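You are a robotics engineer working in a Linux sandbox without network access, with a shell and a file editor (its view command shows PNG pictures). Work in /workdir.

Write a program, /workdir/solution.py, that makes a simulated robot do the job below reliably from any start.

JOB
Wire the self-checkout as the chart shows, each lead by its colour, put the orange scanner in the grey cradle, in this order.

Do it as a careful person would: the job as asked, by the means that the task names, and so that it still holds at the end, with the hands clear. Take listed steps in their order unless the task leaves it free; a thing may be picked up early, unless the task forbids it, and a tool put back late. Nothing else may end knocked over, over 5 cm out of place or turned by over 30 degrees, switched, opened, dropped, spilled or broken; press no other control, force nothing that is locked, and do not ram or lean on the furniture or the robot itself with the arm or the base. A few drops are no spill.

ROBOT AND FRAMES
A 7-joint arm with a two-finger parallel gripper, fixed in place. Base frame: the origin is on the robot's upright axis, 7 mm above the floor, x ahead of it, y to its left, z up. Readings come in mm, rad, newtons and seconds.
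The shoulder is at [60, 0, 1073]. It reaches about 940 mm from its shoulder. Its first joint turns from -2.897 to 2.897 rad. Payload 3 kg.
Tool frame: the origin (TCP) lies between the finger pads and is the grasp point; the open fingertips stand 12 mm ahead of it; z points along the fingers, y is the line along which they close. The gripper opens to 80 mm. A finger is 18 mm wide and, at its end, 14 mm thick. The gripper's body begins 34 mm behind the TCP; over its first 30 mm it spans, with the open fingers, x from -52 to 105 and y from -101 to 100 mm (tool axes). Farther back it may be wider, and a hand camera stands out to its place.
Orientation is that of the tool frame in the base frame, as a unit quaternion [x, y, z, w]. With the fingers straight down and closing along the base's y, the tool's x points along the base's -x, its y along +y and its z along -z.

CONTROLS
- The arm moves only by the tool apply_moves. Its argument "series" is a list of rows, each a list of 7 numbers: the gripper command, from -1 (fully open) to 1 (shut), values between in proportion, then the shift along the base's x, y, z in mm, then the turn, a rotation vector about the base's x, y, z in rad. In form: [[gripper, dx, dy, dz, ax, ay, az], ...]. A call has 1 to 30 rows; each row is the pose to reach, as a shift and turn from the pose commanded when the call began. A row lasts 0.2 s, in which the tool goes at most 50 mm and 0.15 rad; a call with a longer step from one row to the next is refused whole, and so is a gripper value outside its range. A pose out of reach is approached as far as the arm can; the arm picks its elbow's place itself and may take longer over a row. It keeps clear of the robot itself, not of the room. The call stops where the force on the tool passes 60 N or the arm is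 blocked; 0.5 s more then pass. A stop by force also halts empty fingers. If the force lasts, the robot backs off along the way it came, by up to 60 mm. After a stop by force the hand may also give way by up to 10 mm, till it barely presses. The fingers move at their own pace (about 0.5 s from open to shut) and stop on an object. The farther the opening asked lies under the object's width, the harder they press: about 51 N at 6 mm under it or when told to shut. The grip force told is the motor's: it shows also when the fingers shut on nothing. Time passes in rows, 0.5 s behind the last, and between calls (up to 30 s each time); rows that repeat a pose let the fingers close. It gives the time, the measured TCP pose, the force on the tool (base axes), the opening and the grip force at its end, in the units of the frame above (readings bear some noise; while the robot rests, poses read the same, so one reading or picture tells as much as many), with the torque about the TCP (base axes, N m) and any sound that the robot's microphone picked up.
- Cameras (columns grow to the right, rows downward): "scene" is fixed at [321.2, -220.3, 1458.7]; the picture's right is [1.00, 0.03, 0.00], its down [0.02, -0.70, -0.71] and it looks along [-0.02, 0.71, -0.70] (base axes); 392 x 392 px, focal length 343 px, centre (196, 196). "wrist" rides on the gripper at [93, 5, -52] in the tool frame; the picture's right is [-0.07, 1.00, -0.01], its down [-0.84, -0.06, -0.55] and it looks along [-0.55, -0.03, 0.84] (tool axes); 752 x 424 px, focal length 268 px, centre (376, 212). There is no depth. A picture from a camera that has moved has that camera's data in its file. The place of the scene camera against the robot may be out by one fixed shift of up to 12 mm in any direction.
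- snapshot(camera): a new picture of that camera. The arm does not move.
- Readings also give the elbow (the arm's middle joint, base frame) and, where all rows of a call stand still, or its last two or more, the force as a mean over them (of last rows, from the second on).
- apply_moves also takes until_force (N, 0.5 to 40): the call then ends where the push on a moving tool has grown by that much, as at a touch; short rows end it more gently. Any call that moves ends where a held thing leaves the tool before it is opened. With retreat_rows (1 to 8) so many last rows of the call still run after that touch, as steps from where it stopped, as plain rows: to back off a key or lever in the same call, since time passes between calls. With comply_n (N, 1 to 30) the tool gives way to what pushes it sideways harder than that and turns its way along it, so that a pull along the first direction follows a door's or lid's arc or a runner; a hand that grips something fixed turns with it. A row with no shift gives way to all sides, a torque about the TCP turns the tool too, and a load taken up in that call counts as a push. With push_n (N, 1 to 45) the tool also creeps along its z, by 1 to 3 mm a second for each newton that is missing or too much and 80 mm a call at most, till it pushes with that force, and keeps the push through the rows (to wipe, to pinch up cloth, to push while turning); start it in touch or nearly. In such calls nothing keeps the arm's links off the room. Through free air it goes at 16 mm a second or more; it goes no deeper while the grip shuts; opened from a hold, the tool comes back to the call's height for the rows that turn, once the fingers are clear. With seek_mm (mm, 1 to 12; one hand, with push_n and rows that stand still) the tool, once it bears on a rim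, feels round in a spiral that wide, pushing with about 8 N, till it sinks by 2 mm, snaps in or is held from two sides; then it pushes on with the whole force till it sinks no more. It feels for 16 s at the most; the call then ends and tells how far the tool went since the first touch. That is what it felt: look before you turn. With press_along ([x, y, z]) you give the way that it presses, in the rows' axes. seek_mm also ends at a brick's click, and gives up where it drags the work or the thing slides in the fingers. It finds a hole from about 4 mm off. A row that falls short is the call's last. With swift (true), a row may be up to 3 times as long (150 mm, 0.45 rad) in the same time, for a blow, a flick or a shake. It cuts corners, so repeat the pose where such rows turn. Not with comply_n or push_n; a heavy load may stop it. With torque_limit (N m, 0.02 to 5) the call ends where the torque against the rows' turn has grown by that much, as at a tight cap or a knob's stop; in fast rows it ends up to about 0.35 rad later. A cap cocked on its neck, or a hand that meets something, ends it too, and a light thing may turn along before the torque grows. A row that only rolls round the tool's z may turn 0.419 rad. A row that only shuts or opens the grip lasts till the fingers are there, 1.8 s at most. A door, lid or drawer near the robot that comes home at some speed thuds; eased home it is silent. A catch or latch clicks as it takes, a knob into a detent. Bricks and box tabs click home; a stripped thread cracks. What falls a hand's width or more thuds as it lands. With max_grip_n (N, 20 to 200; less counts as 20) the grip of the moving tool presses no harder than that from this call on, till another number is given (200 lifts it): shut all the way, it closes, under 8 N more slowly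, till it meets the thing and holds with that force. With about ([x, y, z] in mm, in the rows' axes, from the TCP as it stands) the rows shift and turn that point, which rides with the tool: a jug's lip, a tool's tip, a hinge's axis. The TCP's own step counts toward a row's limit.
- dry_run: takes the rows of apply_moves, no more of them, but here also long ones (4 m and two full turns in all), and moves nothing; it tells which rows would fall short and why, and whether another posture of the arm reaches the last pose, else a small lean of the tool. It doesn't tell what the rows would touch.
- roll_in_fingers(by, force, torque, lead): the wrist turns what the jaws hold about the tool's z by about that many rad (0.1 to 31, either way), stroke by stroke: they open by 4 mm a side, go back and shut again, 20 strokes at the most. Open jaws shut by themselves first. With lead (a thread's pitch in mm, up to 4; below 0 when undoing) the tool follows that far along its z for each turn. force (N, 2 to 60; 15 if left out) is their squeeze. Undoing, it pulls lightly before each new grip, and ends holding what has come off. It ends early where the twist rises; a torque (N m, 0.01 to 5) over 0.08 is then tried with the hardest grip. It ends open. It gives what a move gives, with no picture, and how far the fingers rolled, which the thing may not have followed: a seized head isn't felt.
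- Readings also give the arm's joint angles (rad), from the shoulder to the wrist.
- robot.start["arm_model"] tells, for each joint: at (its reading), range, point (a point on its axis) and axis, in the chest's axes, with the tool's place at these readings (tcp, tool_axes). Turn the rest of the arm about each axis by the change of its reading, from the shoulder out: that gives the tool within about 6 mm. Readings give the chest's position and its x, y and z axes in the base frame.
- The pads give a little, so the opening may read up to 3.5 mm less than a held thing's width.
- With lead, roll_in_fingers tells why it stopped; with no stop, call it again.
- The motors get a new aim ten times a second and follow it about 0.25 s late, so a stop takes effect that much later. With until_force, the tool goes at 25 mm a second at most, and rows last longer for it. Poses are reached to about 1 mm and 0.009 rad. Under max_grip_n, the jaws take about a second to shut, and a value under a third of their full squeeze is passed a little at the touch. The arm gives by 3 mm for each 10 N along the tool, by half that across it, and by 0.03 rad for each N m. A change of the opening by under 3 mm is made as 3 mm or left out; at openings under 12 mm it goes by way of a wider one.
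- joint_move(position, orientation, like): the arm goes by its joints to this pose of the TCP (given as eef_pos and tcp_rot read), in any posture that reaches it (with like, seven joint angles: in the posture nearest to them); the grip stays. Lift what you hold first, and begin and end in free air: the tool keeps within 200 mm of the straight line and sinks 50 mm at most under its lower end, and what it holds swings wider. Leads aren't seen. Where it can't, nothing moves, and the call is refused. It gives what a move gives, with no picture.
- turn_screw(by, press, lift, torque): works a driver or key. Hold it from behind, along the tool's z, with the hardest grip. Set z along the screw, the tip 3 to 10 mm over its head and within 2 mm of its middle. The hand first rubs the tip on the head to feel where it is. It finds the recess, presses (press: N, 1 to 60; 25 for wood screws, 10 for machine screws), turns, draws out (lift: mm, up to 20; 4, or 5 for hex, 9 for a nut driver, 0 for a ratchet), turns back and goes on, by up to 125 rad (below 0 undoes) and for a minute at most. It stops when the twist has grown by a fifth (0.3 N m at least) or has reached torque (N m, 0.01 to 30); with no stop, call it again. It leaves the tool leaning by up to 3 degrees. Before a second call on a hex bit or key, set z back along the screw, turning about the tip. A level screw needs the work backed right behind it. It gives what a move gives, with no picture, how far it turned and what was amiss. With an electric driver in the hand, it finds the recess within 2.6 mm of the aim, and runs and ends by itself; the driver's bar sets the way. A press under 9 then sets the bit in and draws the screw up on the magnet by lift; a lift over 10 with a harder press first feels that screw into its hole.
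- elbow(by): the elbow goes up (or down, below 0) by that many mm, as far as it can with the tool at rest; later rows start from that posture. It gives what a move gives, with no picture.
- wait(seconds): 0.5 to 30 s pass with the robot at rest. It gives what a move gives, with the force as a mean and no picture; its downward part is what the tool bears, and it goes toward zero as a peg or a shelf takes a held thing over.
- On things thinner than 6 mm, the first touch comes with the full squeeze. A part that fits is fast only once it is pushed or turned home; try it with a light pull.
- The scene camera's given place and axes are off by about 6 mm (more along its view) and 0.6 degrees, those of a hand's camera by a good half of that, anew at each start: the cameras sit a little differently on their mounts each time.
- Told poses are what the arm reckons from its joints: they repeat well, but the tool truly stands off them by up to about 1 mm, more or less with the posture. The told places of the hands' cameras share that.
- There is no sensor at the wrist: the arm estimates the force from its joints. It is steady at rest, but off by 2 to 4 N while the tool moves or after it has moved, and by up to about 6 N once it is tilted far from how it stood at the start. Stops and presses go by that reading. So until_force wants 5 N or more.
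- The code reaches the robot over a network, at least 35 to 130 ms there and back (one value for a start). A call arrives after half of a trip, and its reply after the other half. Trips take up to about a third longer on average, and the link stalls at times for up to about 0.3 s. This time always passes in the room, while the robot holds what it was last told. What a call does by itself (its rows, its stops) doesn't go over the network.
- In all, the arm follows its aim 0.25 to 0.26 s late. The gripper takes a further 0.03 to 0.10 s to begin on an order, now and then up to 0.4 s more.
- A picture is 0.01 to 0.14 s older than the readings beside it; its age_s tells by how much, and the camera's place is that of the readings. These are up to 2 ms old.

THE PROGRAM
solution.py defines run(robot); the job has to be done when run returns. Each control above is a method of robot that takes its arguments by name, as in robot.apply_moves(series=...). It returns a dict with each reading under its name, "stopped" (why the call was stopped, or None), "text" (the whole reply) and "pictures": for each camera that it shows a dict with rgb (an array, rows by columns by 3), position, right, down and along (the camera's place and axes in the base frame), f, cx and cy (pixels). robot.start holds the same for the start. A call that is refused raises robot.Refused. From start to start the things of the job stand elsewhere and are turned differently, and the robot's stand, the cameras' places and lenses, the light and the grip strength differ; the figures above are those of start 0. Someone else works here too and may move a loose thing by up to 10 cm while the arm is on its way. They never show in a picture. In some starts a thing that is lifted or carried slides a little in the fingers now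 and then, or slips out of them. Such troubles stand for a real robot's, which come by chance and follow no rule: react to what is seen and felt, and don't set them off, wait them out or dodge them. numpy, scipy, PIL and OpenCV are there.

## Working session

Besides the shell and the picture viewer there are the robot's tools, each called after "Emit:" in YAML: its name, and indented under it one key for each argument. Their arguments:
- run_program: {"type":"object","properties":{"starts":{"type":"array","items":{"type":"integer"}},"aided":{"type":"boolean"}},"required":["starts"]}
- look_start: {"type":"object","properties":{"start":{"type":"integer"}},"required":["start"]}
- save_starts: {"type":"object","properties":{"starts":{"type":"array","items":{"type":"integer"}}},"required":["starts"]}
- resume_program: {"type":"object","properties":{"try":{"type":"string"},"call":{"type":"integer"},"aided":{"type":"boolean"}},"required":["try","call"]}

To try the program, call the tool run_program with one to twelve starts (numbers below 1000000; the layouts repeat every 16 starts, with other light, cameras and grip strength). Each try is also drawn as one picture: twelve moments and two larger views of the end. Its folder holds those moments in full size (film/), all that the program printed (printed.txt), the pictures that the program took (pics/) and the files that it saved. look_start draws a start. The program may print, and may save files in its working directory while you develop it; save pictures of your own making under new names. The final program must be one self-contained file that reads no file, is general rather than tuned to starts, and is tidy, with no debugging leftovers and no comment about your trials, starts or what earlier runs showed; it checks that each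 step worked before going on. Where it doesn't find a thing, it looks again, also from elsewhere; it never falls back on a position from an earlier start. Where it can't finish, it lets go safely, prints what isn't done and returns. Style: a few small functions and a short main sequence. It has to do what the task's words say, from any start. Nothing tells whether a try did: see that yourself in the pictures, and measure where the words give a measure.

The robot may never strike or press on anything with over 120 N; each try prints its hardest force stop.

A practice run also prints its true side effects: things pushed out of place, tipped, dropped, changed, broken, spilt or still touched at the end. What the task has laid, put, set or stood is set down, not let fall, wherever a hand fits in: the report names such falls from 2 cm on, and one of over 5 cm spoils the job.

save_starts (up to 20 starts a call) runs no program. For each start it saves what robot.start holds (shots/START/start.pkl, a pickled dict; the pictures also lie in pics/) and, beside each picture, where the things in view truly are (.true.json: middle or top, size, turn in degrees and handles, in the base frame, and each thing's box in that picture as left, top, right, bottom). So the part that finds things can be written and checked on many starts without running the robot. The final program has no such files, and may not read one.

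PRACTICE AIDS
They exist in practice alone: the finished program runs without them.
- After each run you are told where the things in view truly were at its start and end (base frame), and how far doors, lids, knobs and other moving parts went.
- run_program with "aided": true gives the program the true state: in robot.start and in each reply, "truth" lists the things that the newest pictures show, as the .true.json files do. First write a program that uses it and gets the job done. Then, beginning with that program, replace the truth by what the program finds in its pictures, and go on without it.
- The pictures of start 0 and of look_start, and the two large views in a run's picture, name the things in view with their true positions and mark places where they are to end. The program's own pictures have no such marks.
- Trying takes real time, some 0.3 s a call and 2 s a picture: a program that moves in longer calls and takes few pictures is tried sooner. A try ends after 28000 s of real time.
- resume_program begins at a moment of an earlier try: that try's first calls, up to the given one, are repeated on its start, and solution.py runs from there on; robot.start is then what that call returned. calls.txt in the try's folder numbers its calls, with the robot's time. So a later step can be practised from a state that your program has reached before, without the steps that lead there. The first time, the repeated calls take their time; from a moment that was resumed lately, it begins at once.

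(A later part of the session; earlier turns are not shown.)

Emit:
run_program:
  starts: [53,57,58,59,60,61,62,63,33,71]
  aided: true

```text
start 53: the program ran to its end; ended at 483 s after 296 calls; force stops 0; side effects: none; picture: runs/023_start53/film.png
truly, at the start (base frame, mm): red lead middle [569.0, 180.0, 742.0]; red plug middle [468.0, 290.0, 745.0], turned 21.0 degrees; red plug middle [495.0, 313.0, 745.0], turned 42.0 degrees; yellow lead middle [253.0, 650.0, 742.0]; yellow plug middle [348.0, 515.0, 745.0], turned -131.0 degrees; yellow plug middle [384.0, 586.0, 745.0], turned -125.0 degrees; green lead middle [225.0, 576.0, 742.0]; green plug middle [257.0, 427.0, 745.0], turned -179.0 degrees; green plug middle [319.0, 463.0, 745.0], turned -161.0 degrees; blue lead middle [614.0, 312.0, 742.0]; blue plug middle [488.0, 430.0, 746.0], turned 43.0 degrees; blue plug middle [545.0, 422.0, 746.0], turned 48.0 degrees; orange scanner middle [402.0, 344.0, 752.0], turned 148.0 degrees; grey cradle top [470.0, 699.0, 785.0], turned -45.0 degrees
truly, at the end (base frame, mm): red lead middle [384.0, 553.0, 764.0]; red plug middle [496.0, 556.0, 769.0], turned -45.0 degrees; red plug middle [310.0, 745.0, 770.0], turned -45.0 degrees; yellow lead middle [366.0, 480.0, 750.0]; yellow plug middle [524.0, 528.0, 769.0], turned -46.0 degrees; yellow plug middle [412.0, 642.0, 769.0], turned -45.0 degrees; green lead middle [507.0, 373.0, 756.0]; green plug middle [692.0, 357.0, 769.0], turned -46.0 degrees; green plug middle [580.0, 471.0, 769.0], turned -46.0 degrees; blue lead middle [615.0, 244.0, 750.0]; blue plug middle [610.0, 444.0, 769.0], turned -45.0 degrees; blue plug middle [796.0, 255.0, 769.0], turned -46.0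 degrees; orange scanner middle [472.0, 697.0, 798.0], turned 135.0 degrees; grey cradle top [470.0, 699.0, 785.0], turned -45.0 degrees
RESULT 8 True

start 57: the program ran to its end; ended at 1314 s after 759 calls; force stops 4, the hardest at 65 N; side effects: none; picture: runs/023_start57/film.png
truly, at the start (base frame, mm): red lead middle [376.0, 205.0, 745.0]; red plug middle [246.0, 282.0, 748.0], turned 34.0 degrees; red plug middle [290.0, 337.0, 748.0], turned 47.0 degrees; yellow lead middle [111.0, 583.0, 746.0]; yellow plug middle [203.0, 423.0, 748.0], turned -142.0 degrees; yellow plug middle [232.0, 564.0, 748.0], turned -170.0 degrees; green lead middle [145.0, 508.0, 745.0]; green plug middle [271.0, 450.0, 748.0], turned -144.0 degrees; green plug middle [279.0, 483.0, 748.0], turned -131.0 degrees; blue lead middle [392.0, 271.0, 745.0]; blue plug middle [251.0, 336.0, 749.0], turned 55.0 degrees; blue plug middle [283.0, 381.0, 749.0], turned 55.0 degrees; orange scanner middle [325.0, 522.0, 755.0], turned -130.0 degrees; grey cradle top [305.0, 691.0, 788.0], turned -43.0 degrees
truly, at the end (base frame, mm): red lead middle [202.0, 518.0, 767.0]; red plug middle [144.0, 726.0, 772.0], turned -35.0 degrees; red plug middle [337.0, 548.0, 772.0], turned -41.0 degrees; yellow lead middle [213.0, 467.0, 751.0]; yellow plug middle [365.0, 522.0, 771.0], turned -44.0 degrees; yellow plug middle [249.0, 632.0, 771.0], turned -43.0 degrees; green lead middle [375.0, 367.0, 754.0]; green plug middle [540.0, 357.0, 772.0], turned -44.0 degrees; green plug middle [424.0, 467.0, 772.0], turned -43.0 degrees; blue lead middle [464.0, 247.0, 753.0]; blue plug middle [454.0, 441.0, 772.0], turned -43.0 degrees; blue plug middle [647.0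, 259.0, 772.0], turned -44.0 degrees; orange scanner middle [305.0, 691.0, 801.0], turned -43.0 degrees; grey cradle top [305.0, 691.0, 788.0], turned -43.0 degrees
RESULT 8 True

start 58: the program ran to its end; ended at 489 s after 323 calls; force stops 0; side effects: none; picture: runs/023_start58/film.png
truly, at the start (base frame, mm): red lead middle [477.0, 299.0, 745.0]; red plug middle [342.0, 372.0, 748.0], turned 61.0 degrees; red plug middle [367.0, 388.0, 748.0], turned 77.0 degrees; yellow lead middle [195.0, 738.0, 745.0]; yellow plug middle [260.0, 626.0, 748.0], turned -111.0 degrees; yellow plug middle [316.0, 628.0, 748.0], turned -153.0 degrees; green lead middle [16.0, 615.0, 744.0]; green plug middle [168.0, 526.0, 748.0], turned -120.0 degrees; green plug middle [139.0, 598.0, 748.0], turned -118.0 degrees; blue lead middle [598.0, 338.0, 745.0]; blue plug middle [522.0, 434.0, 749.0], turned 35.0 degrees; blue plug middle [524.0, 494.0, 749.0], turned 54.0 degrees; orange scanner middle [370.0, 525.0, 755.0], turned 148.0 degrees; grey cradle top [350.0, 782.0, 788.0], turned -44.0 degrees
truly, at the end (base frame, mm): red lead middle [191.0, 633.0, 756.0]; red plug middle [188.0, 823.0, 772.0], turned -43.0 degrees; red plug middle [380.0, 640.0, 773.0], turned -44.0 degrees; yellow lead middle [247.0, 565.0, 754.0]; yellow plug middle [409.0, 612.0, 772.0], turned -44.0 degrees; yellow plug middle [293.0, 723.0, 772.0], turned -44.0 degrees; green lead middle [421.0, 400.0, 755.0]; green plug middle [583.0, 447.0, 773.0], turned -44.0 degrees; green plug middle [467.0, 557.0, 772.0], turned -44.0 degrees; blue lead middle [488.0, 351.0, 754.0]; blue plug middle [498.0, 531.0, 772.0], turned -43.0 degrees; blue plug middle [689.0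, 348.0, 772.0], turned -43.0 degrees; orange scanner middle [352.0, 780.0, 801.0], turned -44.0 degrees; grey cradle top [350.0, 782.0, 788.0], turned -44.0 degrees
RESULT 8 True

start 59: the program ran to its end; ended at 555 s after 358 calls; force stops 0; side effects: none; picture: runs/023_start59/film.png
truly, at the start (base frame, mm): red lead middle [366.0, 124.0, 751.0]; red plug middle [302.0, 274.0, 756.0], turned -8.0 degrees; red plug middle [372.0, 260.0, 756.0], turned 34.0 degrees; yellow lead middle [124.0, 556.0, 752.0]; yellow plug middle [195.0, 465.0, 756.0], turned -80.0 degrees; yellow plug middle [281.0, 505.0, 756.0], turned -83.0 degrees; green lead middle [31.0, 534.0, 752.0]; green plug middle [35.0, 404.0, 756.0], turned -141.0 degrees; green plug middle [171.0, 414.0, 756.0], turned -133.0 degrees; blue lead middle [451.0, 354.0, 752.0]; blue plug middle [317.0, 427.0, 757.0], turned 80.0 degrees; blue plug middle [351.0, 443.0, 757.0], turned 87.0 degrees; orange scanner middle [217.0, 330.0, 763.0], turned -62.0 degrees; grey cradle top [252.0, 684.0, 796.0], turned -42.0 degrees
truly, at the end (base frame, mm): red lead middle [189.0, 526.0, 769.0]; red plug middle [89.0, 719.0, 780.0], turned -39.0 degrees; red plug middle [286.0, 543.0, 780.0], turned -41.0 degrees; yellow lead middle [135.0, 502.0, 759.0]; yellow plug middle [315.0, 516.0, 779.0], turned -45.0 degrees; yellow plug middle [197.0, 623.0, 780.0], turned -42.0 degrees; green lead middle [336.0, 302.0, 760.0]; green plug middle [494.0, 355.0, 779.0], turned -42.0 degrees; green plug middle [375.0, 463.0, 780.0], turned -42.0 degrees; blue lead middle [394.0, 317.0, 765.0]; blue plug middle [406.0, 437.0, 780.0], turned -42.0 degrees; blue plug middle [603.0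, 260.0, 779.0], turned -43.0 degrees; orange scanner middle [251.0, 684.0, 809.0], turned -43.0 degrees; grey cradle top [252.0, 684.0, 796.0], turned -42.0 degrees
RESULT 8 True

start 60: the program ran to its end; ended at 436 s after 275 calls; force stops 1, the hardest at 62 N; side effects: none; picture: runs/023_start60/film.png
truly, at the start (base frame, mm): red lead middle [555.0, 191.0, 740.0]; red plug middle [436.0, 229.0, 743.0], turned 54.0 degrees; red plug middle [418.0, 300.0, 743.0], turned 53.0 degrees; yellow lead middle [246.0, 682.0, 740.0]; yellow plug middle [276.0, 527.0, 743.0], turned -137.0 degrees; yellow plug middle [365.0, 586.0, 743.0], turned -177.0 degrees; green lead middle [100.0, 559.0, 740.0]; green plug middle [193.0, 426.0, 743.0], turned -152.0 degrees; green plug middle [231.0, 510.0, 743.0], turned -153.0 degrees; blue lead middle [627.0, 267.0, 740.0]; blue plug middle [528.0, 357.0, 744.0], turned 1.0 degrees; blue plug middle [571.0, 428.0, 744.0], turned 32.0 degrees; orange scanner middle [335.0, 384.0, 750.0], turned 85.0 degrees; grey cradle top [370.0, 732.0, 783.0], turned -43.0 degrees
truly, at the end (base frame, mm): red lead middle [212.0, 583.0, 750.0]; red plug middle [209.0, 773.0, 767.0], turned -43.0 degrees; red plug middle [401.0, 590.0, 767.0], turned -43.0 degrees; yellow lead middle [283.0, 505.0, 747.0]; yellow plug middle [430.0, 563.0, 767.0], turned -43.0 degrees; yellow plug middle [314.0, 673.0, 767.0], turned -43.0 degrees; green lead middle [448.0, 478.0, 774.0]; green plug middle [605.0, 398.0, 767.0], turned -45.0 degrees; green plug middle [488.0, 508.0, 767.0], turned -44.0 degrees; blue lead middle [530.0, 284.0, 748.0]; blue plug middle [519.0, 482.0, 767.0], turned -43.0 degrees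; blue plug middle [712.0, 300.0, 767.0], turned -44.0 degrees; orange scanner middle [372.0, 731.0, 796.0], turned 136.0 degrees; grey cradle top [370.0, 732.0, 783.0], turned -43.0 degrees
RESULT 8 True

start 61: the program ran to its end; ended at 643 s after 409 calls; force stops 0; side effects: none; picture: runs/023_start61/film.png
truly, at the start (base frame, mm): red lead middle [495.0, 312.0, 741.0]; red plug middle [346.0, 346.0, 744.0], turned 67.0 degrees; red plug middle [367.0, 396.0, 744.0], turned 67.0 degrees; yellow lead middle [158.0, 689.0, 740.0]; yellow plug middle [285.0, 596.0, 744.0], turned -131.0 degrees; yellow plug middle [290.0, 634.0, 744.0], turned -130.0 degrees; green lead middle [150.0, 583.0, 740.0]; green plug middle [261.0, 451.0, 744.0], turned -108.0 degrees; green plug middle [244.0, 536.0, 744.0], turned -140.0 degrees; blue lead middle [570.0, 318.0, 743.0]; blue plug middle [470.0, 395.0, 745.0], turned 26.0 degrees; blue plug middle [494.0, 472.0, 745.0], turned 10.0 degrees; orange scanner middle [426.0, 493.0, 751.0], turned 112.0 degrees; grey cradle top [428.0, 752.0, 784.0], turned -49.0 degrees
truly, at the end (base frame, mm): red lead middle [350.0, 603.0, 763.0]; red plug middle [271.0, 808.0, 768.0], turned -48.0 degrees; red plug middle [445.0, 608.0, 768.0], turned -49.0 degrees; yellow lead middle [308.0, 543.0, 747.0]; yellow plug middle [471.0, 578.0, 768.0], turned -49.0 degrees; yellow plug middle [364.0, 699.0, 767.0], turned -54.0 degrees; green lead middle [451.0, 409.0, 751.0]; green plug middle [628.0, 396.0, 767.0], turned -50.0 degrees; green plug middle [523.0, 517.0, 768.0], turned -49.0 degrees; blue lead middle [524.0, 364.0, 754.0]; blue plug middle [550.0, 488.0, 768.0], turned -50.0 degrees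; blue plug middle [724.0, 288.0, 768.0], turned -50.0 degrees; orange scanner middle [430.0, 753.0, 797.0], turned 131.0 degrees; grey cradle top [428.0, 752.0, 784.0], turned -49.0 degrees; wiring chart middle [644.0, 778.0, 867.0], turned -52.0 degrees
RESULT 8 True

start 62: the program ran to its end; ended at 614 s after 379 calls; force stops 0; side effects: sc red lead a on the floor; sc red lead b on the floor; picture: runs/023_start62/film.png
truly, at the start (base frame, mm): red lead middle [527.0, -43.0, 749.0]; red plug middle [453.0, 53.0, 752.0], turned -19.0 degrees; red plug middle [486.0, 122.0, 752.0], turned 21.0 degrees; yellow lead middle [262.0, 533.0, 749.0]; yellow plug middle [331.0, 446.0, 752.0], turned -108.0 degrees; yellow plug middle [405.0, 427.0, 752.0], turned -133.0 degrees; green lead middle [177.0, 389.0, 749.0]; green plug middle [249.0, 227.0, 752.0], turned -148.0 degrees; green plug middle [243.0, 303.0, 752.0], turned 178.0 degrees; blue lead middle [709.0, 86.0, 749.0]; blue plug middle [604.0, 170.0, 753.0], turned 29.0 degrees; blue plug middle [606.0, 214.0, 753.0], turned 34.0 degrees; orange scanner middle [408.0, 263.0, 759.0], turned -17.0 degrees; grey cradle top [407.0, 548.0, 792.0], turned -46.0 degrees
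truly, at the end (base frame, mm): yellow lead middle [305.0, 327.0, 758.0]; yellow plug middle [461.0, 376.0, 776.0], turned -46.0 degrees; yellow plug middle [349.0, 491.0, 777.0], turned -46.0 degrees; green lead middle [472.0, 156.0, 760.0]; green plug middle [629.0, 205.0, 776.0], turned -46.0 degrees; green plug middle [517.0, 319.0, 777.0], turned -46.0 degrees; blue lead middle [540.0, 101.0, 758.0]; blue plug middle [546.0, 292.0, 776.0], turned -45.0 degrees; blue plug middle [731.0, 102.0, 777.0], turned -46.0 degrees; orange scanner middle [408.0, 548.0, 805.0], turned 134.0 degrees; grey cradle top [407.0, 548.0, 792.0], turned -46.0 degrees
RESULT 6 True

start 63: the program ran to its end; ended at 80 s after 62 calls; force stops 0; side effects: none; picture: runs/023_start63/film.png
truly, at the start (base frame, mm): red lead middle [441.0, 289.0, 752.0]; red plug middle [285.0, 354.0, 756.0], turned 54.0 degrees; red plug middle [349.0, 382.0, 756.0], turned 75.0 degrees; yellow lead middle [206.0, 643.0, 752.0]; yellow plug middle [244.0, 465.0, 756.0], turned -169.0 degrees; yellow plug middle [308.0, 579.0, 756.0], turned -173.0 degrees; green lead middle [67.0, 602.0, 752.0]; green plug middle [89.0, 491.0, 756.0], turned -87.0 degrees; green plug middle [182.0, 480.0, 756.0], turned -155.0 degrees; blue lead middle [619.0, 288.0, 752.0]; blue plug middle [463.0, 385.0, 757.0], turned 61.0 degrees; blue plug middle [565.0, 377.0, 757.0], turned 85.0 degrees; orange scanner middle [407.0, 536.0, 763.0], turned 45.0 degrees; grey cradle top [326.0, 726.0, 796.0], turned -41.0 degrees
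truly, at the end (base frame, mm): red lead middle [441.0, 289.0, 752.0]; red plug middle [285.0, 354.0, 756.0], turned 54.0 degrees; red plug middle [349.0, 382.0, 756.0], turned 75.0 degrees; yellow lead middle [206.0, 643.0, 752.0]; yellow plug middle [244.0, 465.0, 756.0], turned -169.0 degrees; yellow plug middle [308.0, 579.0, 756.0], turned -173.0 degrees; green lead middle [67.0, 602.0, 752.0]; green plug middle [89.0, 491.0, 756.0], turned -87.0 degrees; green plug middle [182.0, 480.0, 756.0], turned -155.0 degrees; blue lead middle [619.0, 288.0, 752.0]; blue plug middle [463.0, 385.0, 757.0], turned 61.0 degrees; blue plug middle [565.0, 377.0, 757.0], turned 85.0 degrees; orange scanner middle [407.0, 536.0, 763.0], turned 45.0 degrees; grey cradle top [326.0, 726.0, 796.0], turned -41.0 degrees

start 33: the program ran to its end; ended at 1051 s after 630 calls; force stops 1, the hardest at 63 N; side effects: none; picture: runs/023_start33/film.png
truly, at the start (base frame, mm): red lead middle [572.0, 84.0, 743.0]; red plug middle [457.0, 189.0, 745.0], turned 30.0 degrees; red plug middle [505.0, 216.0, 745.0], turned 31.0 degrees; yellow lead middle [229.0, 486.0, 744.0]; yellow plug middle [370.0, 411.0, 745.0], turned -90.0 degrees; yellow plug middle [378.0, 492.0, 745.0], turned -103.0 degrees; green lead middle [165.0, 466.0, 745.0]; green plug middle [208.0, 306.0, 745.0], turned -164.0 degrees; green plug middle [214.0, 357.0, 747.0], turned 170.0 degrees; blue lead middle [502.0, 152.0, 742.0]; blue plug middle [358.0, 210.0, 746.0], turned 58.0 degrees; blue plug middle [387.0, 256.0, 746.0], turned 58.0 degrees; orange scanner middle [542.0, 300.0, 752.0], turned 29.0 degrees; grey cradle top [415.0, 578.0, 785.0], turned -44.0 degrees
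truly, at the end (base frame, mm): red lead middle [351.0, 424.0, 767.0]; red plug middle [254.0, 620.0, 769.0], turned -42.0 degrees; red plug middle [445.0, 436.0, 769.0], turned -43.0 degrees; yellow lead middle [368.0, 437.0, 748.0]; yellow plug middle [474.0, 409.0, 769.0], turned -44.0 degrees; yellow plug middle [355.0, 513.0, 767.0], turned -39.0 degrees; green lead middle [496.0, 208.0, 749.0]; green plug middle [532.0, 353.0, 768.0], turned -43.0 degrees; green plug middle [647.0, 243.0, 769.0], turned -44.0 degrees; blue lead middle [556.0, 232.0, 762.0]; blue plug middle [562.0, 327.0, 769.0], turned -44.0 degrees; blue plug middle [753.0, 144.0, 769.0], turned -45.0 degrees; orange scanner middle [416.0, 579.0, 798.0], turned 136.0 degrees; grey cradle top [415.0, 578.0, 785.0], turned -44.0 degrees
RESULT 7 True

start 71: the program ran to its end; ended at 587 s after 329 calls; force stops 0; side effects: none; picture: runs/023_start71/film.png
truly, at the start (base frame, mm): red lead middle [531.0, 265.0, 736.0]; red plug middle [379.0, 273.0, 739.0], turned 77.0 degrees; red plug middle [391.0, 326.0, 739.0], turned 77.0 degrees; yellow lead middle [321.0, 468.0, 736.0]; yellow plug middle [437.0, 404.0, 739.0], turned -106.0 degrees; yellow plug middle [477.0, 419.0, 739.0], turned -110.0 degrees; green lead middle [160.0, 599.0, 736.0]; green plug middle [285.0, 485.0, 739.0], turned -152.0 degrees; green plug middle [285.0, 581.0, 739.0], turned -134.0 degrees; blue lead middle [609.0, 251.0, 737.0]; blue plug middle [479.0, 367.0, 740.0], turned 46.0 degrees; blue plug middle [600.0, 397.0, 740.0], turned 27.0 degrees; orange scanner middle [326.0, 627.0, 746.0], turned 30.0 degrees; grey cradle top [406.0, 705.0, 779.0], turned -46.0 degrees
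truly, at the end (base frame, mm): red lead middle [263.0, 550.0, 744.0]; red plug middle [247.0, 753.0, 763.0], turned -43.0 degrees; red plug middle [430.0, 562.0, 763.0], turned -45.0 degrees; yellow lead middle [303.0, 483.0, 744.0]; yellow plug middle [457.0, 533.0, 763.0], turned -46.0 degrees; yellow plug middle [347.0, 647.0, 763.0], turned -42.0 degrees; green lead middle [443.0, 397.0, 746.0]; green plug middle [623.0, 360.0, 763.0], turned -47.0 degrees; green plug middle [512.0, 476.0, 763.0], turned -48.0 degrees; blue lead middle [548.0, 283.0, 745.0]; blue plug middle [725.0, 257.0, 763.0], turned -48.0 degrees; blue plug middle [542.0, 448.0, 763.0], turned -46.0 degrees; orange scanner middle [406.0, 705.0, 792.0], turned -47.0 degrees; grey cradle top [406.0, 705.0, 779.0], turned -46.0 degrees
RESULT 8 True
```

```bash
cd /workdir; ./sm runs/023* | sed -E 's/#[0-9]+ (\w)\w+ \[[-0-9 ]+\] -?[0-9]+ [a-z0-9 ]+ \| H [0-9] [-0-9 ]+ ([AB][0-9]+) \| ok/\1\2/g'
```

```text
023_start33 SHOVE 31 [-47 -22 0] [-58 -82 0] yaw 90 tilt 15 | H 0 -10 12 60 0 A10 | SETDOWN [0 0 0] | bB10 | bB10 | #111 green [-160 -274] -30 terminal | gA10 | #135 green [-186 -247] -75 terminal | H 0 -3 1 30 0 B10 | WIDTH 115 | SETDOWN [0 0 -2] | !#150 fingers did not shut squarely on green thing | #153 green [-455 -190] -165 terminal | H 22 -3 5 30 0 B10 | WIDTH 197 | !#162 fingers did not shut squarely on green thing | #165 green [-454 -190] -163 terminal | DRAG green 42 slack 209 [-164 -113] [147 -85] tilt 0 | !#173 fingers came down on something | #176 green [-448 -199] -160 terminal | H 21 -3 5 30 0 B10 | WIDTH 115 | SETDOWN [0 0 -1] | !#190 fingers did not shut squarely on green thing | #193 green [-462 -183] -176 terminal | DRAG green 42 slack 210 [-160 -142] [147 -85] tilt 0 | #209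 green [-302 -176] 179 terminal | H 31 -3 5 30 12 B10 | WIDTH 115 | SETDOWN [0 0 -1] | !#224 fingers did not shut squarely on green thing | #227 green [-457 -182] 177 terminal | DRAG green 25 slack 321 [-264 -168] [222 -60] tilt 0 | #245 green [-219 -200] 169 terminal | H 8 1 1 30 0 B10 | !#250 green thing is no longer where it was seen | #255 green [-220 -199] 169 terminal | H 8 1 1 30 0 B10 | WIDTH 115 | SETDOWN [0 0 -5] | !#269 fingers did not shut squarely on green thing | #272 green [-446 -182] -4 terminal | H 13 -3 1 30 12 B10 | WIDTH 115 | SETDOWN [0 0 -5] | !#287 fingers did not shut squarely on green thing | #290 yellow [-370 -237] -55 reader | #292 yellow [-387 -247] -52 port 2 | #294 yellow [-370 -237] -55 port 2 | #296 yellow [-387 -247] -52 reader | DRAG yellow 18 slack 370 [-427 -111] [170 0] tilt 0 | #312 yellow [-384 -261] -60 port 2 | H 0 -3 1 30 0 A10 | ROCK 45 [1 0 -2] | ok | #336 yellow [-263 -257] -97 reader | H 3 -8 1 30 0 B18 | ROCK 45 [1 0 1] | ROCK 30 [1 2 2] | ROCK 45 [0 11 3] | PUSH [0 12 4] 0 | SLID [-9 1 -4] -11 | !#360 yellow plug did not snap into reader | SETDOWN [0 0 27] | #367 yellow [-214 -8] -69 reader | !#371 there is no room for hand at yellow lead | #376 yellow [-194 -8] -94 reader | !#380 there is no room for hand at yellow lead | #386 yellow [-193 -10] -93 reader | !#390 there is no room for hand at yellow lead | #393 yellow [-214 -9] -68 reader | !#397 there is no room for hand at yellow lead | #400 yellow [-215 -9] -110 reader | !#404 there is no room for hand at yellow lead | #410 yellow [-193 -15] -113 reader | !#414 there is no room for hand at yellow lead | #417 yellow [-215 -8] -69 reader | !#421 there is no room for hand at yellow lead | #426 yellow [-193 -9] -93 reader | !#430 there is no room for hand at yellow lead | #433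 yellow [-215 -9] -108 reader | !#437 there is no room for hand at yellow lead | #440 red [116 -130] -172 port 1 | H 30 -3 5 30 24 B10 | ROCK 45 [0 8 1] | <STOP 63N #459> | ok | rB18 | #486 green [-434 -179] 179 terminal | H 0 -3 1 30 0 B10 | WIDTH 115 | SETDOWN [0 0 -5] | !#500 fingers did not shut squarely on green thing | #503 green [-442 -178] 177 terminal | H 0 -3 1 30 0 B10 | WIDTH 115 | SETDOWN [0 -1 -5] | !#517 fingers did not shut squarely on green thing | #520 green [-432 -180] -3 terminal | DRAG green 4 slack 466 [-390 -169] [104 -60] tilt 0 | #535 green [-335 -242] 177 terminal | H 0 -3 1 30 0 B10 | ROCK 45 [1 0 -1] | ok | #559 yellow [-216 -8] -71 reader | !#563 there is no room for hand at yellow lead | #566 yellow [-216 -9] -70 reader | FETCH 41 [-226 -4 3] | DRAG yellow 37 slack 240 [-215 -49] [260 -150] tilt 15 | !#574 fingers came down on something | #577 yellow [-217 -14] -81 reader | !#582 there is no room for hand at yellow lead | #585 yellow [-217 -14] -82 reader | !#589 there is no room for hand at yellow lead | #592 yellow [-217 -14] -81 reader | !#596 there is no room for hand at yellow lead | #599 yellow [-217 -15] -81 reader | !#604 there is no room for hand at yellow lead | H 17 -10 12 60 -45 [-66] A10 | SLID [0 0 -1] 0 | SETDOWN [0 0 -1] | CRADLE [0.6 0.3] 0.68 | RESULT 7 True 1050 | Not done: yellow lead is not plugged in
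023_start53 #38 blue [51 -75] -177 router | bB10 | #61 blue [51 -75] 180 router | DRAG blue 21 slack 385 [174 -81] [85 -85] tilt -15 | #76 blue [159 -78] 137 router | DRAG blue 4 slack 467 [192 -105] [40 -69] tilt 0 | bB10 | gA10 | gB10 | #156 yellow [-180 -74] 11 reader | yA10 | yA18 | #200 red [92 -189] 156 port 1 | #203 red [89 -223] 158 printer | #205 red [92 -189] 156 printer | #207 red [89 -223] 158 port 1 | DRAG red 4 slack 466 [130 -239] [147 85] tilt 0 | #223 red [226 -115] 110 port 1 | H 21 -3 5 30 0 B10 | ok | #244 red [104 -164] 140 printer | H 3 -8 1 30 0 B18 | ROCK 45 [0 1 -1] | ok | H 10 -10 12 60 0 [-66] A10 | SLID [0 0 -3] -2 | SETDOWN [0 1 -1] | CRADLE [4.4 -0.6] 0.79 | RESULT 8 True 482
023_start57 SHOVE 49 [52 0 0] [85 -53 0] yaw -87 tilt 0 | SHOVE 32 [47 -22 0] [66 -75 0] yaw 90 tilt 15 | H 0 -10 12 60 0 A10 | SETDOWN [0 0 0] | #77 blue [-2 -175] -173 router | #79 blue [6 -229] -171 port 5 | #81 blue [-2 -175] -173 port 5 | #83 blue [6 -229] -171 router | DRAG blue 6 slack 449 [57 -165] [69 40] tilt 0 | bB10 | #119 blue [7 -223] -175 port 5 | DRAG blue 26 slack 321 [191 -246] [120 120] tilt 0 | bB10 | #156 green [-62 -120] -13 port 4 | #158 green [-58 -139] -12 terminal | #160 green [-62 -120] -13 terminal | #162 green [-58 -139] -12 port 4 | DRAG green 11 slack 449 [-112 -134] [-50 0] tilt 0 | #177 green [-111 -119] -13 port 4 | #179 green [-110 -140] -19 terminal | #181 green [-111 -119] -13 terminal | #183 green [-110 -140] -19 port 4 | DRAG green 6 slack 449 [-167 -135] [-80 0] tilt 0 | #198 green [-191 -117] -14 port 4 | #200 green [-191 -137] -18 terminal | #202 green [-191 -117] -14 terminal | #204 green [-191 -137] -18 port 4 | DRAG green 6 slack 449 [-247 -135] [-48 -13] tilt 0 | #219 green [-239 -127] -14 port 4 | #221 green [-240 -147] -13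 terminal | #223 green [-239 -127] -14 terminal | #225 green [-240 -147] -13 port 4 | DRAG green 8 slack 433 [-307 -158] [-43 -25] tilt 0 | #240 green [-284 -147] -9 port 4 | #242 green [-283 -165] -6 terminal | #244 green [-284 -147] -9 terminal | #246 green [-283 -165] -6 port 4 | DRAG green 13 slack 418 [-361 -194] [222 60] tilt 0 | #262 green [-67 -81] -4 port 4 | #264 green [-61 -109] -10 terminal | #266 green [-67 -81] -4 terminal | #268 green [-61 -109] -10 port 4 | DRAG green 8 slack 433 [-124 -114] [-40 -69] tilt 0 | #283 green [-110 -144] 4 port 4 | #285 green [-109 -161] 5 terminal | #287 green [-110 -144] 4 terminal | #289 green [-109 -161] 5 port 4 | DRAG green 6 slack 450 [-163 -180] [-69 40] tilt 0 | #304 green [-176 -108] 0 port 4 | #306 green [-179 -125] 0 terminal | #308 green [-176 -108] 0 terminal | #310 green [-179 -125] 0 port 4 | DRAG green 8 slack 466 [-222 -128] [-35 -35] tilt 0 | #325 green [-217 -127] 26 port 4 | #327 green [-218 -151] 14 terminal | #329 green [-217 -127] 26 terminal | #331 green [-218 -151] 14 port 4 | DRAG green 4 slack 466 [-260 -163] [-48 -13] tilt 0 | #346 green [-268 -137] 19 port 4 | #348 green [-268 -162] 14 terminal | #350 green [-268 -137] 19 terminal | #352 green [-268 -162] 14 port 4 | DRAG green 6 slack 450 [-324 -183] [164 44] tilt 0 | #368 yellow [-166 -71] -1 reader | #370 yellow [-113 -204] 3 port 2 | #372 yellow [-166 -71] -1 port 2 | #374 yellow [-113 -204] 3 reader | DRAG yellow 4 slack 466 [-157 -207] [-69 -40] tilt 0 | #389 yellow [-166 -72] 1 reader | yA10 | #413 yellow [-164 -67] 34 reader | DRAG yellow 4 slack 466 [-199 -92] [-57 -57] tilt 0 | yA18 | #449 red [38 -272] 180 printer | H 3 -8 1 30 0 B18 | <STOP 60N #468> | ROCK 45 [0 5 -5] | PUSH [0 5 -5] 0 | SLID [-9 0 3] -11 | !#471 red plug did not snap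 into printer | SETDOWN [-1 0 -4] | #479 red [115 -103] 22 port 1 | H 3 -8 1 30 0 A10 | ROCK 45 [-1 8 -4] | <STOP 62N #498> | ok | #502 red [-320 -94] 97 printer | H 3 -8 1 30 0 B18 | PUSH [0 4 -5] 0 | SLID [-9 0 3] -11 | !#522 red plug did not snap into printer | SETDOWN [-4 6 -3] | rB18 | #555 green [-90 -86] 33 port 4 | #557 green [-100 -127] -3 terminal | #559 green [-90 -86] 33 terminal | #561 green [-100 -127] -3 port 4 | DRAG green 21 slack 385 [-195 -183] [-116 -31] tilt 0 | #578 green [-180 -157] -7 port 4 | #580 green [-190 -172] -100 terminal | #582 green [-180 -157] -7 terminal | #584 green [-190 -172] -100 port 4 | DRAG green 8 slack 433 [-252 -176] [-80 0] tilt 0 | #599 green [-265 -146] 6 port 4 | #602 green [-277 -171] -10 terminal | #604 green [-265 -146] 6 terminal | #606 green [-277 -171] -10 port 4 | DRAG green 8 slack 433 [-347 -188] [0 -80] tilt 0 | #623 green [-277 -203] 28 port 4 | H 10 1 1 24 0 A10 | SLID [-1 0 -1] 2 | ROCK 45 [0 4 0] | <STOP 65N #641> | PUSH [0 4 0] 0 | SLID [-10 0 0] 17 | !#643 green plug did not snap into port 4 | SETDOWN [-1 1 1] | #651 green [25 -137] 19 terminal | H 0 -3 1 30 0 B10 | SLID [2 0 8] 12 | <STOP 60N #669> | ROCK 45 [4 9 2] | PUSH [4 9 2] 0 | SLID [0 0 3] 7 | PUSH [0 6 -2] 0 | !#678 green plug did not snap into terminal | SETDOWN [0 1 -3] | #686 green [191 -120] 55 port 4 | H 0 -3 1 30 0 A10 | SLID [1 0 3] 5 | ok | #707 green [-142 -197] -47 terminal | H 28 -3 5 30 0 [-32] A10 | ok | H 17 -10 12 60 45 [42] A10 | SETDOWN [-1 1 0] | CRADLE [-0.1 -0.2] 0.73 | RESULT 8 True 1313
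023_start58 H 8 -22 12 60 -15 A10 | SETDOWN [0 0 0] | #58 blue [126 -22] -176 router | #60 blue [165 -67] 167 port 5 | #62 blue [126 -22] -176 port 5 | #64 blue [165 -67] 167 router | DRAG blue 6 slack 449 [224 -83] [-147 -85] tilt 0 | #80 blue [124 -20] 161 router | #82 blue [23 -141] 163 port 5 | H 0 -3 1 29 0 B10 | SLID [0 0 1] 5 | ok | #103 blue [124 -20] 155 router | DRAG blue 8 slack 434 [186 -59] [0 -120] tilt -15 | bB10 | #138 green [-226 -214] 16 port 4 | H 0 -3 1 30 0 A10 | SLID [2 0 0] -4 | ok | gA10 | #181 yellow [-112 -100] -18 reader | #183 yellow [-156 -109] 22 port 2 | H 13 -8 1 30 -12 A10 | ok | yA18 | #226 red [82 -209] -152 port 1 | #228 red [76 -237] -166 printer | #230 red [82 -209] -152 printer | #232 red [76 -237] -166 port 1 | DRAG red 16 slack 386 [198 -167] [116 31] tilt 0 | #247 red [192 -156] -157 port 1 | #249 red [90 -235] -169 printer | H 13 -8 1 30 0 [-37] B18 | ok | #272 red [101 -186] 38 port 1 | H 30 -8 5 30 0 [-37] A10 | SLID [-8 0 2] 9 | ok | H 10 -10 12 60 0 [42] A10 | SETDOWN [1 0 0] | CRADLE [3.6 -0.1] 0.8 | RESULT 8 True 489
023_start59 #38 blue [37 -46] -142 router | #40 blue [23 -81] -149 port 5 | #42 blue [37 -46] -142 port 5 | #44 blue [23 -81] -149 router | DRAG blue 28 slack 336 [186 -77] [60 -104] tilt -15 | #59 blue [62 -63] 172 router | #61 blue [103 -100] -179 port 5 | #63 blue [62 -63] 172 port 5 | #65 blue [103 -100] -179 router | DRAG blue 16 slack 449 [162 -103] [43 -25] tilt 0 | #80 blue [113 -72] 162 router | #82 blue [153 -103] 161 port 5 | #84 blue [113 -72] 162 port 5 | #86 blue [153 -103] 161 router | DRAG blue 4 slack 465 [194 -116] [77 -21] tilt 0 | #101 blue [190 -94] 165 router | #103 blue [231 -123] 165 port 5 | H 22 -3 5 29 0 B10 | ok | bB10 | gA10 | gA10 | #188 yellow [-55 -45] 49 reader | yB10 | #211 yellow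 [-52 -41] 45 reader | H 25 -8 5 30 0 A28 | !#218 fingers came down on something | #221 yellow [-48 -44] 85 reader | DRAG yellow 6 slack 451 [-100 -86] [31 -116] tilt 0 | #236 yellow [-2 -161] 36 reader | DRAG yellow 4 slack 466 [-40 -183] [-50 0] tilt 0 | yB18 | rB10 | #293 red [110 -195] 93 printer | DRAG red 19 slack 466 [115 -238] [31 116] tilt 0 | #308 red [141 -82] 79 printer | H 25 -8 5 30 12 B18 | SLID [-7 0 6] 8 | ok | H 0 -10 12 60 0 A10 | SLID [-1 0 -1] -1 | SETDOWN [0 0 -1] | CRADLE [-3.3 -0.9] 0.61 | RESULT 8 True 554
023_start60 #38 blue [156 -19] 164 router | bB10 | #61 blue [154 -17] 146 router | DRAG blue 8 slack 435 [213 -61] [0 -120] tilt -15 | bB10 | #97 green [-119 -279] -20 terminal | H 0 -3 1 30 0 A10 | ROCK 45 [1 1 0] | ok | gA10 | #142 yellow [-102 -45] -40 reader | yA10 | #165 yellow [-98 -43] 18 reader | DRAG yellow 8 slack 434 [-161 -80] [0 -120] tilt 15 | #180 yellow [-123 -133] 40 reader | H 3 -8 1 30 0 A18 | ROCK 45 [0 1 1] | ok | #202 red [182 -270] 179 printer | H 17 -8 1 24 0 [-37] B18 | ROCK 45 [-1 2 0] | <STOP 62N #222> | ok | #226 red [93 -211] 38 port 1 | H 14 1 1 30 12 A10 | ok | H 0 -10 12 60 0 A10 | SETDOWN [0 0 0] | CRADLE [3.2 -0.7] 0.72 | RESULT 8 True 436
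023_start61 H 0 -10 12 60 0 A10 | SETDOWN [-1 1 0] | #57 blue [54 -70] 149 router | bB10 | #80 blue [39 -66] 151 router | DRAG blue 24 slack 370 [176 -88] [31 -116] tilt 15 | #95 blue [95 -57] 97 router | H 23 -3 5 29 0 B10 | !#102 fingers came down on something | #105 blue [92 -44] 100 router | DRAG blue 8 slack 436 [116 -111] [-21 -77] tilt 0 | !#115 lead is caught | #119 blue [96 -47] 88 router | DRAG blue 4 slack 468 [97 -87] [-21 -77] tilt 0 | !#129 lead is caught | #133 blue [227 -108] -104 router | FETCH 67 [224 -16 3] | DRAG blue 25 slack 332 [209 -133] [31 -116] tilt 0 | #148 blue [251 -70] 31 router | DRAG blue 25 slack 322 [194 -206] [40 -69] tilt 0 | !#157 fingers came down on something | #160 blue [255 -65] 19 router | DRAG blue 16 slack 386 [188 -153] [21 -77] tilt 0 | #175 blue [232 -75] 38 router | H 32 -8 5 29 0 A28 | ok | gA10 | #217 green [-150 -212] 159 port 4 | DRAG green 11 slack 418 [-70 -251] [199 115] tilt 0 | #233 green [49 -126] -170 port 4 | H 0 -3 1 30 0 B10 | SLID [1 -1 3] 9 | ok | #254 yellow [-203 -116] 9 reader | #256 yellow [-178 -144] 9 port 2 | #258 yellow [-203 -116] 9 port 2 | #260 yellow [-178 -144] 9 reader | DRAG yellow 4 slack 466 [-244 -123] [-48 -13] tilt 0 | yA18 | yA10 | rB10 | #339 red [116 -248] -135 printer | H 31 -3 5 30 0 [-32] B18 | ok | H 17 -10 12 60 -45 [-66] A10 | SLID [3 0 -12] 1 | !#384 a move ended early (stopped in row 9: held thing left tool | H 4 -10 12 60 15 A10 | SLID [-1 0 -9] 4 | SETDOWN [0 0 -5] | CRADLE [2.5 2.2] 0.72 | RESULT 8 True 643
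023_start62 #38 blue [178 -25] 169 router | #40 blue [209 -58] 164 port 5 | H 25 -8 5 29 0 B18 | ROCK 45 [0 0 0] | ok | #62 blue [169 -17] 122 router | DRAG blue 4 slack 467 [192 -52] [60 -104] tilt -15 | #77 blue [276 -26] 70 router | DRAG blue 4 slack 468 [261 -65] [31 -116] tilt 15 | #92 blue [320 -171] 72 router | H 0 -3 1 29 0 B10 | <thud> | ROCK 45 [1 -1 0] | ok | #115 green [-81 -272] -14 terminal | H 0 -3 1 30 0 B10 | REFUSED joint_move it found no way there; nothing moved {'positi | ROCK 45 [1 1 -1] | ok | #138 green [-54 -165] 135 port 4 | H 0 -3 1 30 0 B10 | ROCK 45 [0 1 -1] | ok | #161 yellow [-114 -20] 3 reader | #163 yellow [-181 -59] 27 port 2 | #165 yellow [-114 -20] 3 port 2 | #167 yellow [-181 -59] 27 reader | DRAG yellow 10 slack 466 [-220 -77] [0 -80] tilt 0 | #182 yellow [-118 -20] 9 reader | #184 yellow [-169 -140] 16 port 2 | H 0 -3 1 30 0 B10 | ROCK 45 [0 1 1] | ok | #206 yellow [-109 -22] 57 reader | DRAG yellow 4 slack 467 [-132 -58] [0 -120] tilt 28 | #221 yellow [-144 -98] 91 reader | H 3 -8 1 30 0 A18 | ROCK 45 [0 1 -1] | ok | !#248 red lead is not found | !#255 red lead is not found | !#262 red lead is not found | !#269 red lead is not found | !#276 red lead is not found | !#283 red lead is not found | !#290 red lead is not found | !#297 red lead is not found | !#304 red lead is not found | !#311 red lead is not found | !#318 red lead is not found | !#326 red lead is not found | !#333 red lead is not found | !#340 red lead is not found | !#347 red lead is not found | !#354 red lead is not found | H 0 -10 12 60 0 A10 | SETDOWN [0 0 0] | CRADLE [0.3 -0.2] 0.76 | RESULT 6 True 614 | Not done: red lead is not plugged in
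023_start63 REFUSED joint_move it found no way there; nothing moved {'positi | <reach> | REFUSED joint_move it found no way there; nothing moved {'positi | <reach> | REFUSED joint_move it found no way there; nothing moved {'positi | REFUSED joint_move it found no way there; nothing moved {'positi | <reach> | Not done: computer was not found
023_start71 SHOVE 41 [-47 -22 0] [-53 -85 0] yaw 436 tilt 15 | #48 blue [168 -10] 2 port 5 | bB10 | #71 blue [242 -55] 162 port 5 | DRAG blue 20 slack 354 [391 -98] [-44 -164] tilt 15 | #87 blue [220 -152] 160 port 5 | H 17 -3 1 23 0 [-36] B10 | ok | #109 green [-197 -172] -9 port 4 | #111 green [-131 -177] 8 terminal | H 22 -3 5 30 0 A10 | ok | gB10 | #155 yellow [30 -87] 78 reader | #157 yellow [44 -112] 72 port 2 | #159 yellow [30 -87] 78 port 2 | #161 yellow [44 -112] 72 reader | DRAG yellow 16 slack 387 [-17 -202] [-116 -31] tilt 0 | #176 yellow [44 -115] 64 port 2 | H 21 -3 5 30 0 A10 | ROCK 45 [0 7 -4] | ok | #199 yellow [-51 -110] 74 reader | H 12 -8 1 30 -12 A18 | ok | rB10 | rB18 | H 9 -10 12 60 0 A10 | WIDTH 468 | !#282 fingers did not shut squarely on orange thing | H 8 -10 12 60 0 A10 | WIDTH 464 | !#294 fingers did not shut squarely on orange thing | SHOVE 14 [0 22 0] [-24 -38 0] yaw 57 tilt 0 | H 19 -10 12 60 0 [-66] A10 | SLID [0 0 -2] -5 | SETDOWN [0 0 1] | CRADLE [1.4 0.4] 0.68 | RESULT 8 True 587
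```

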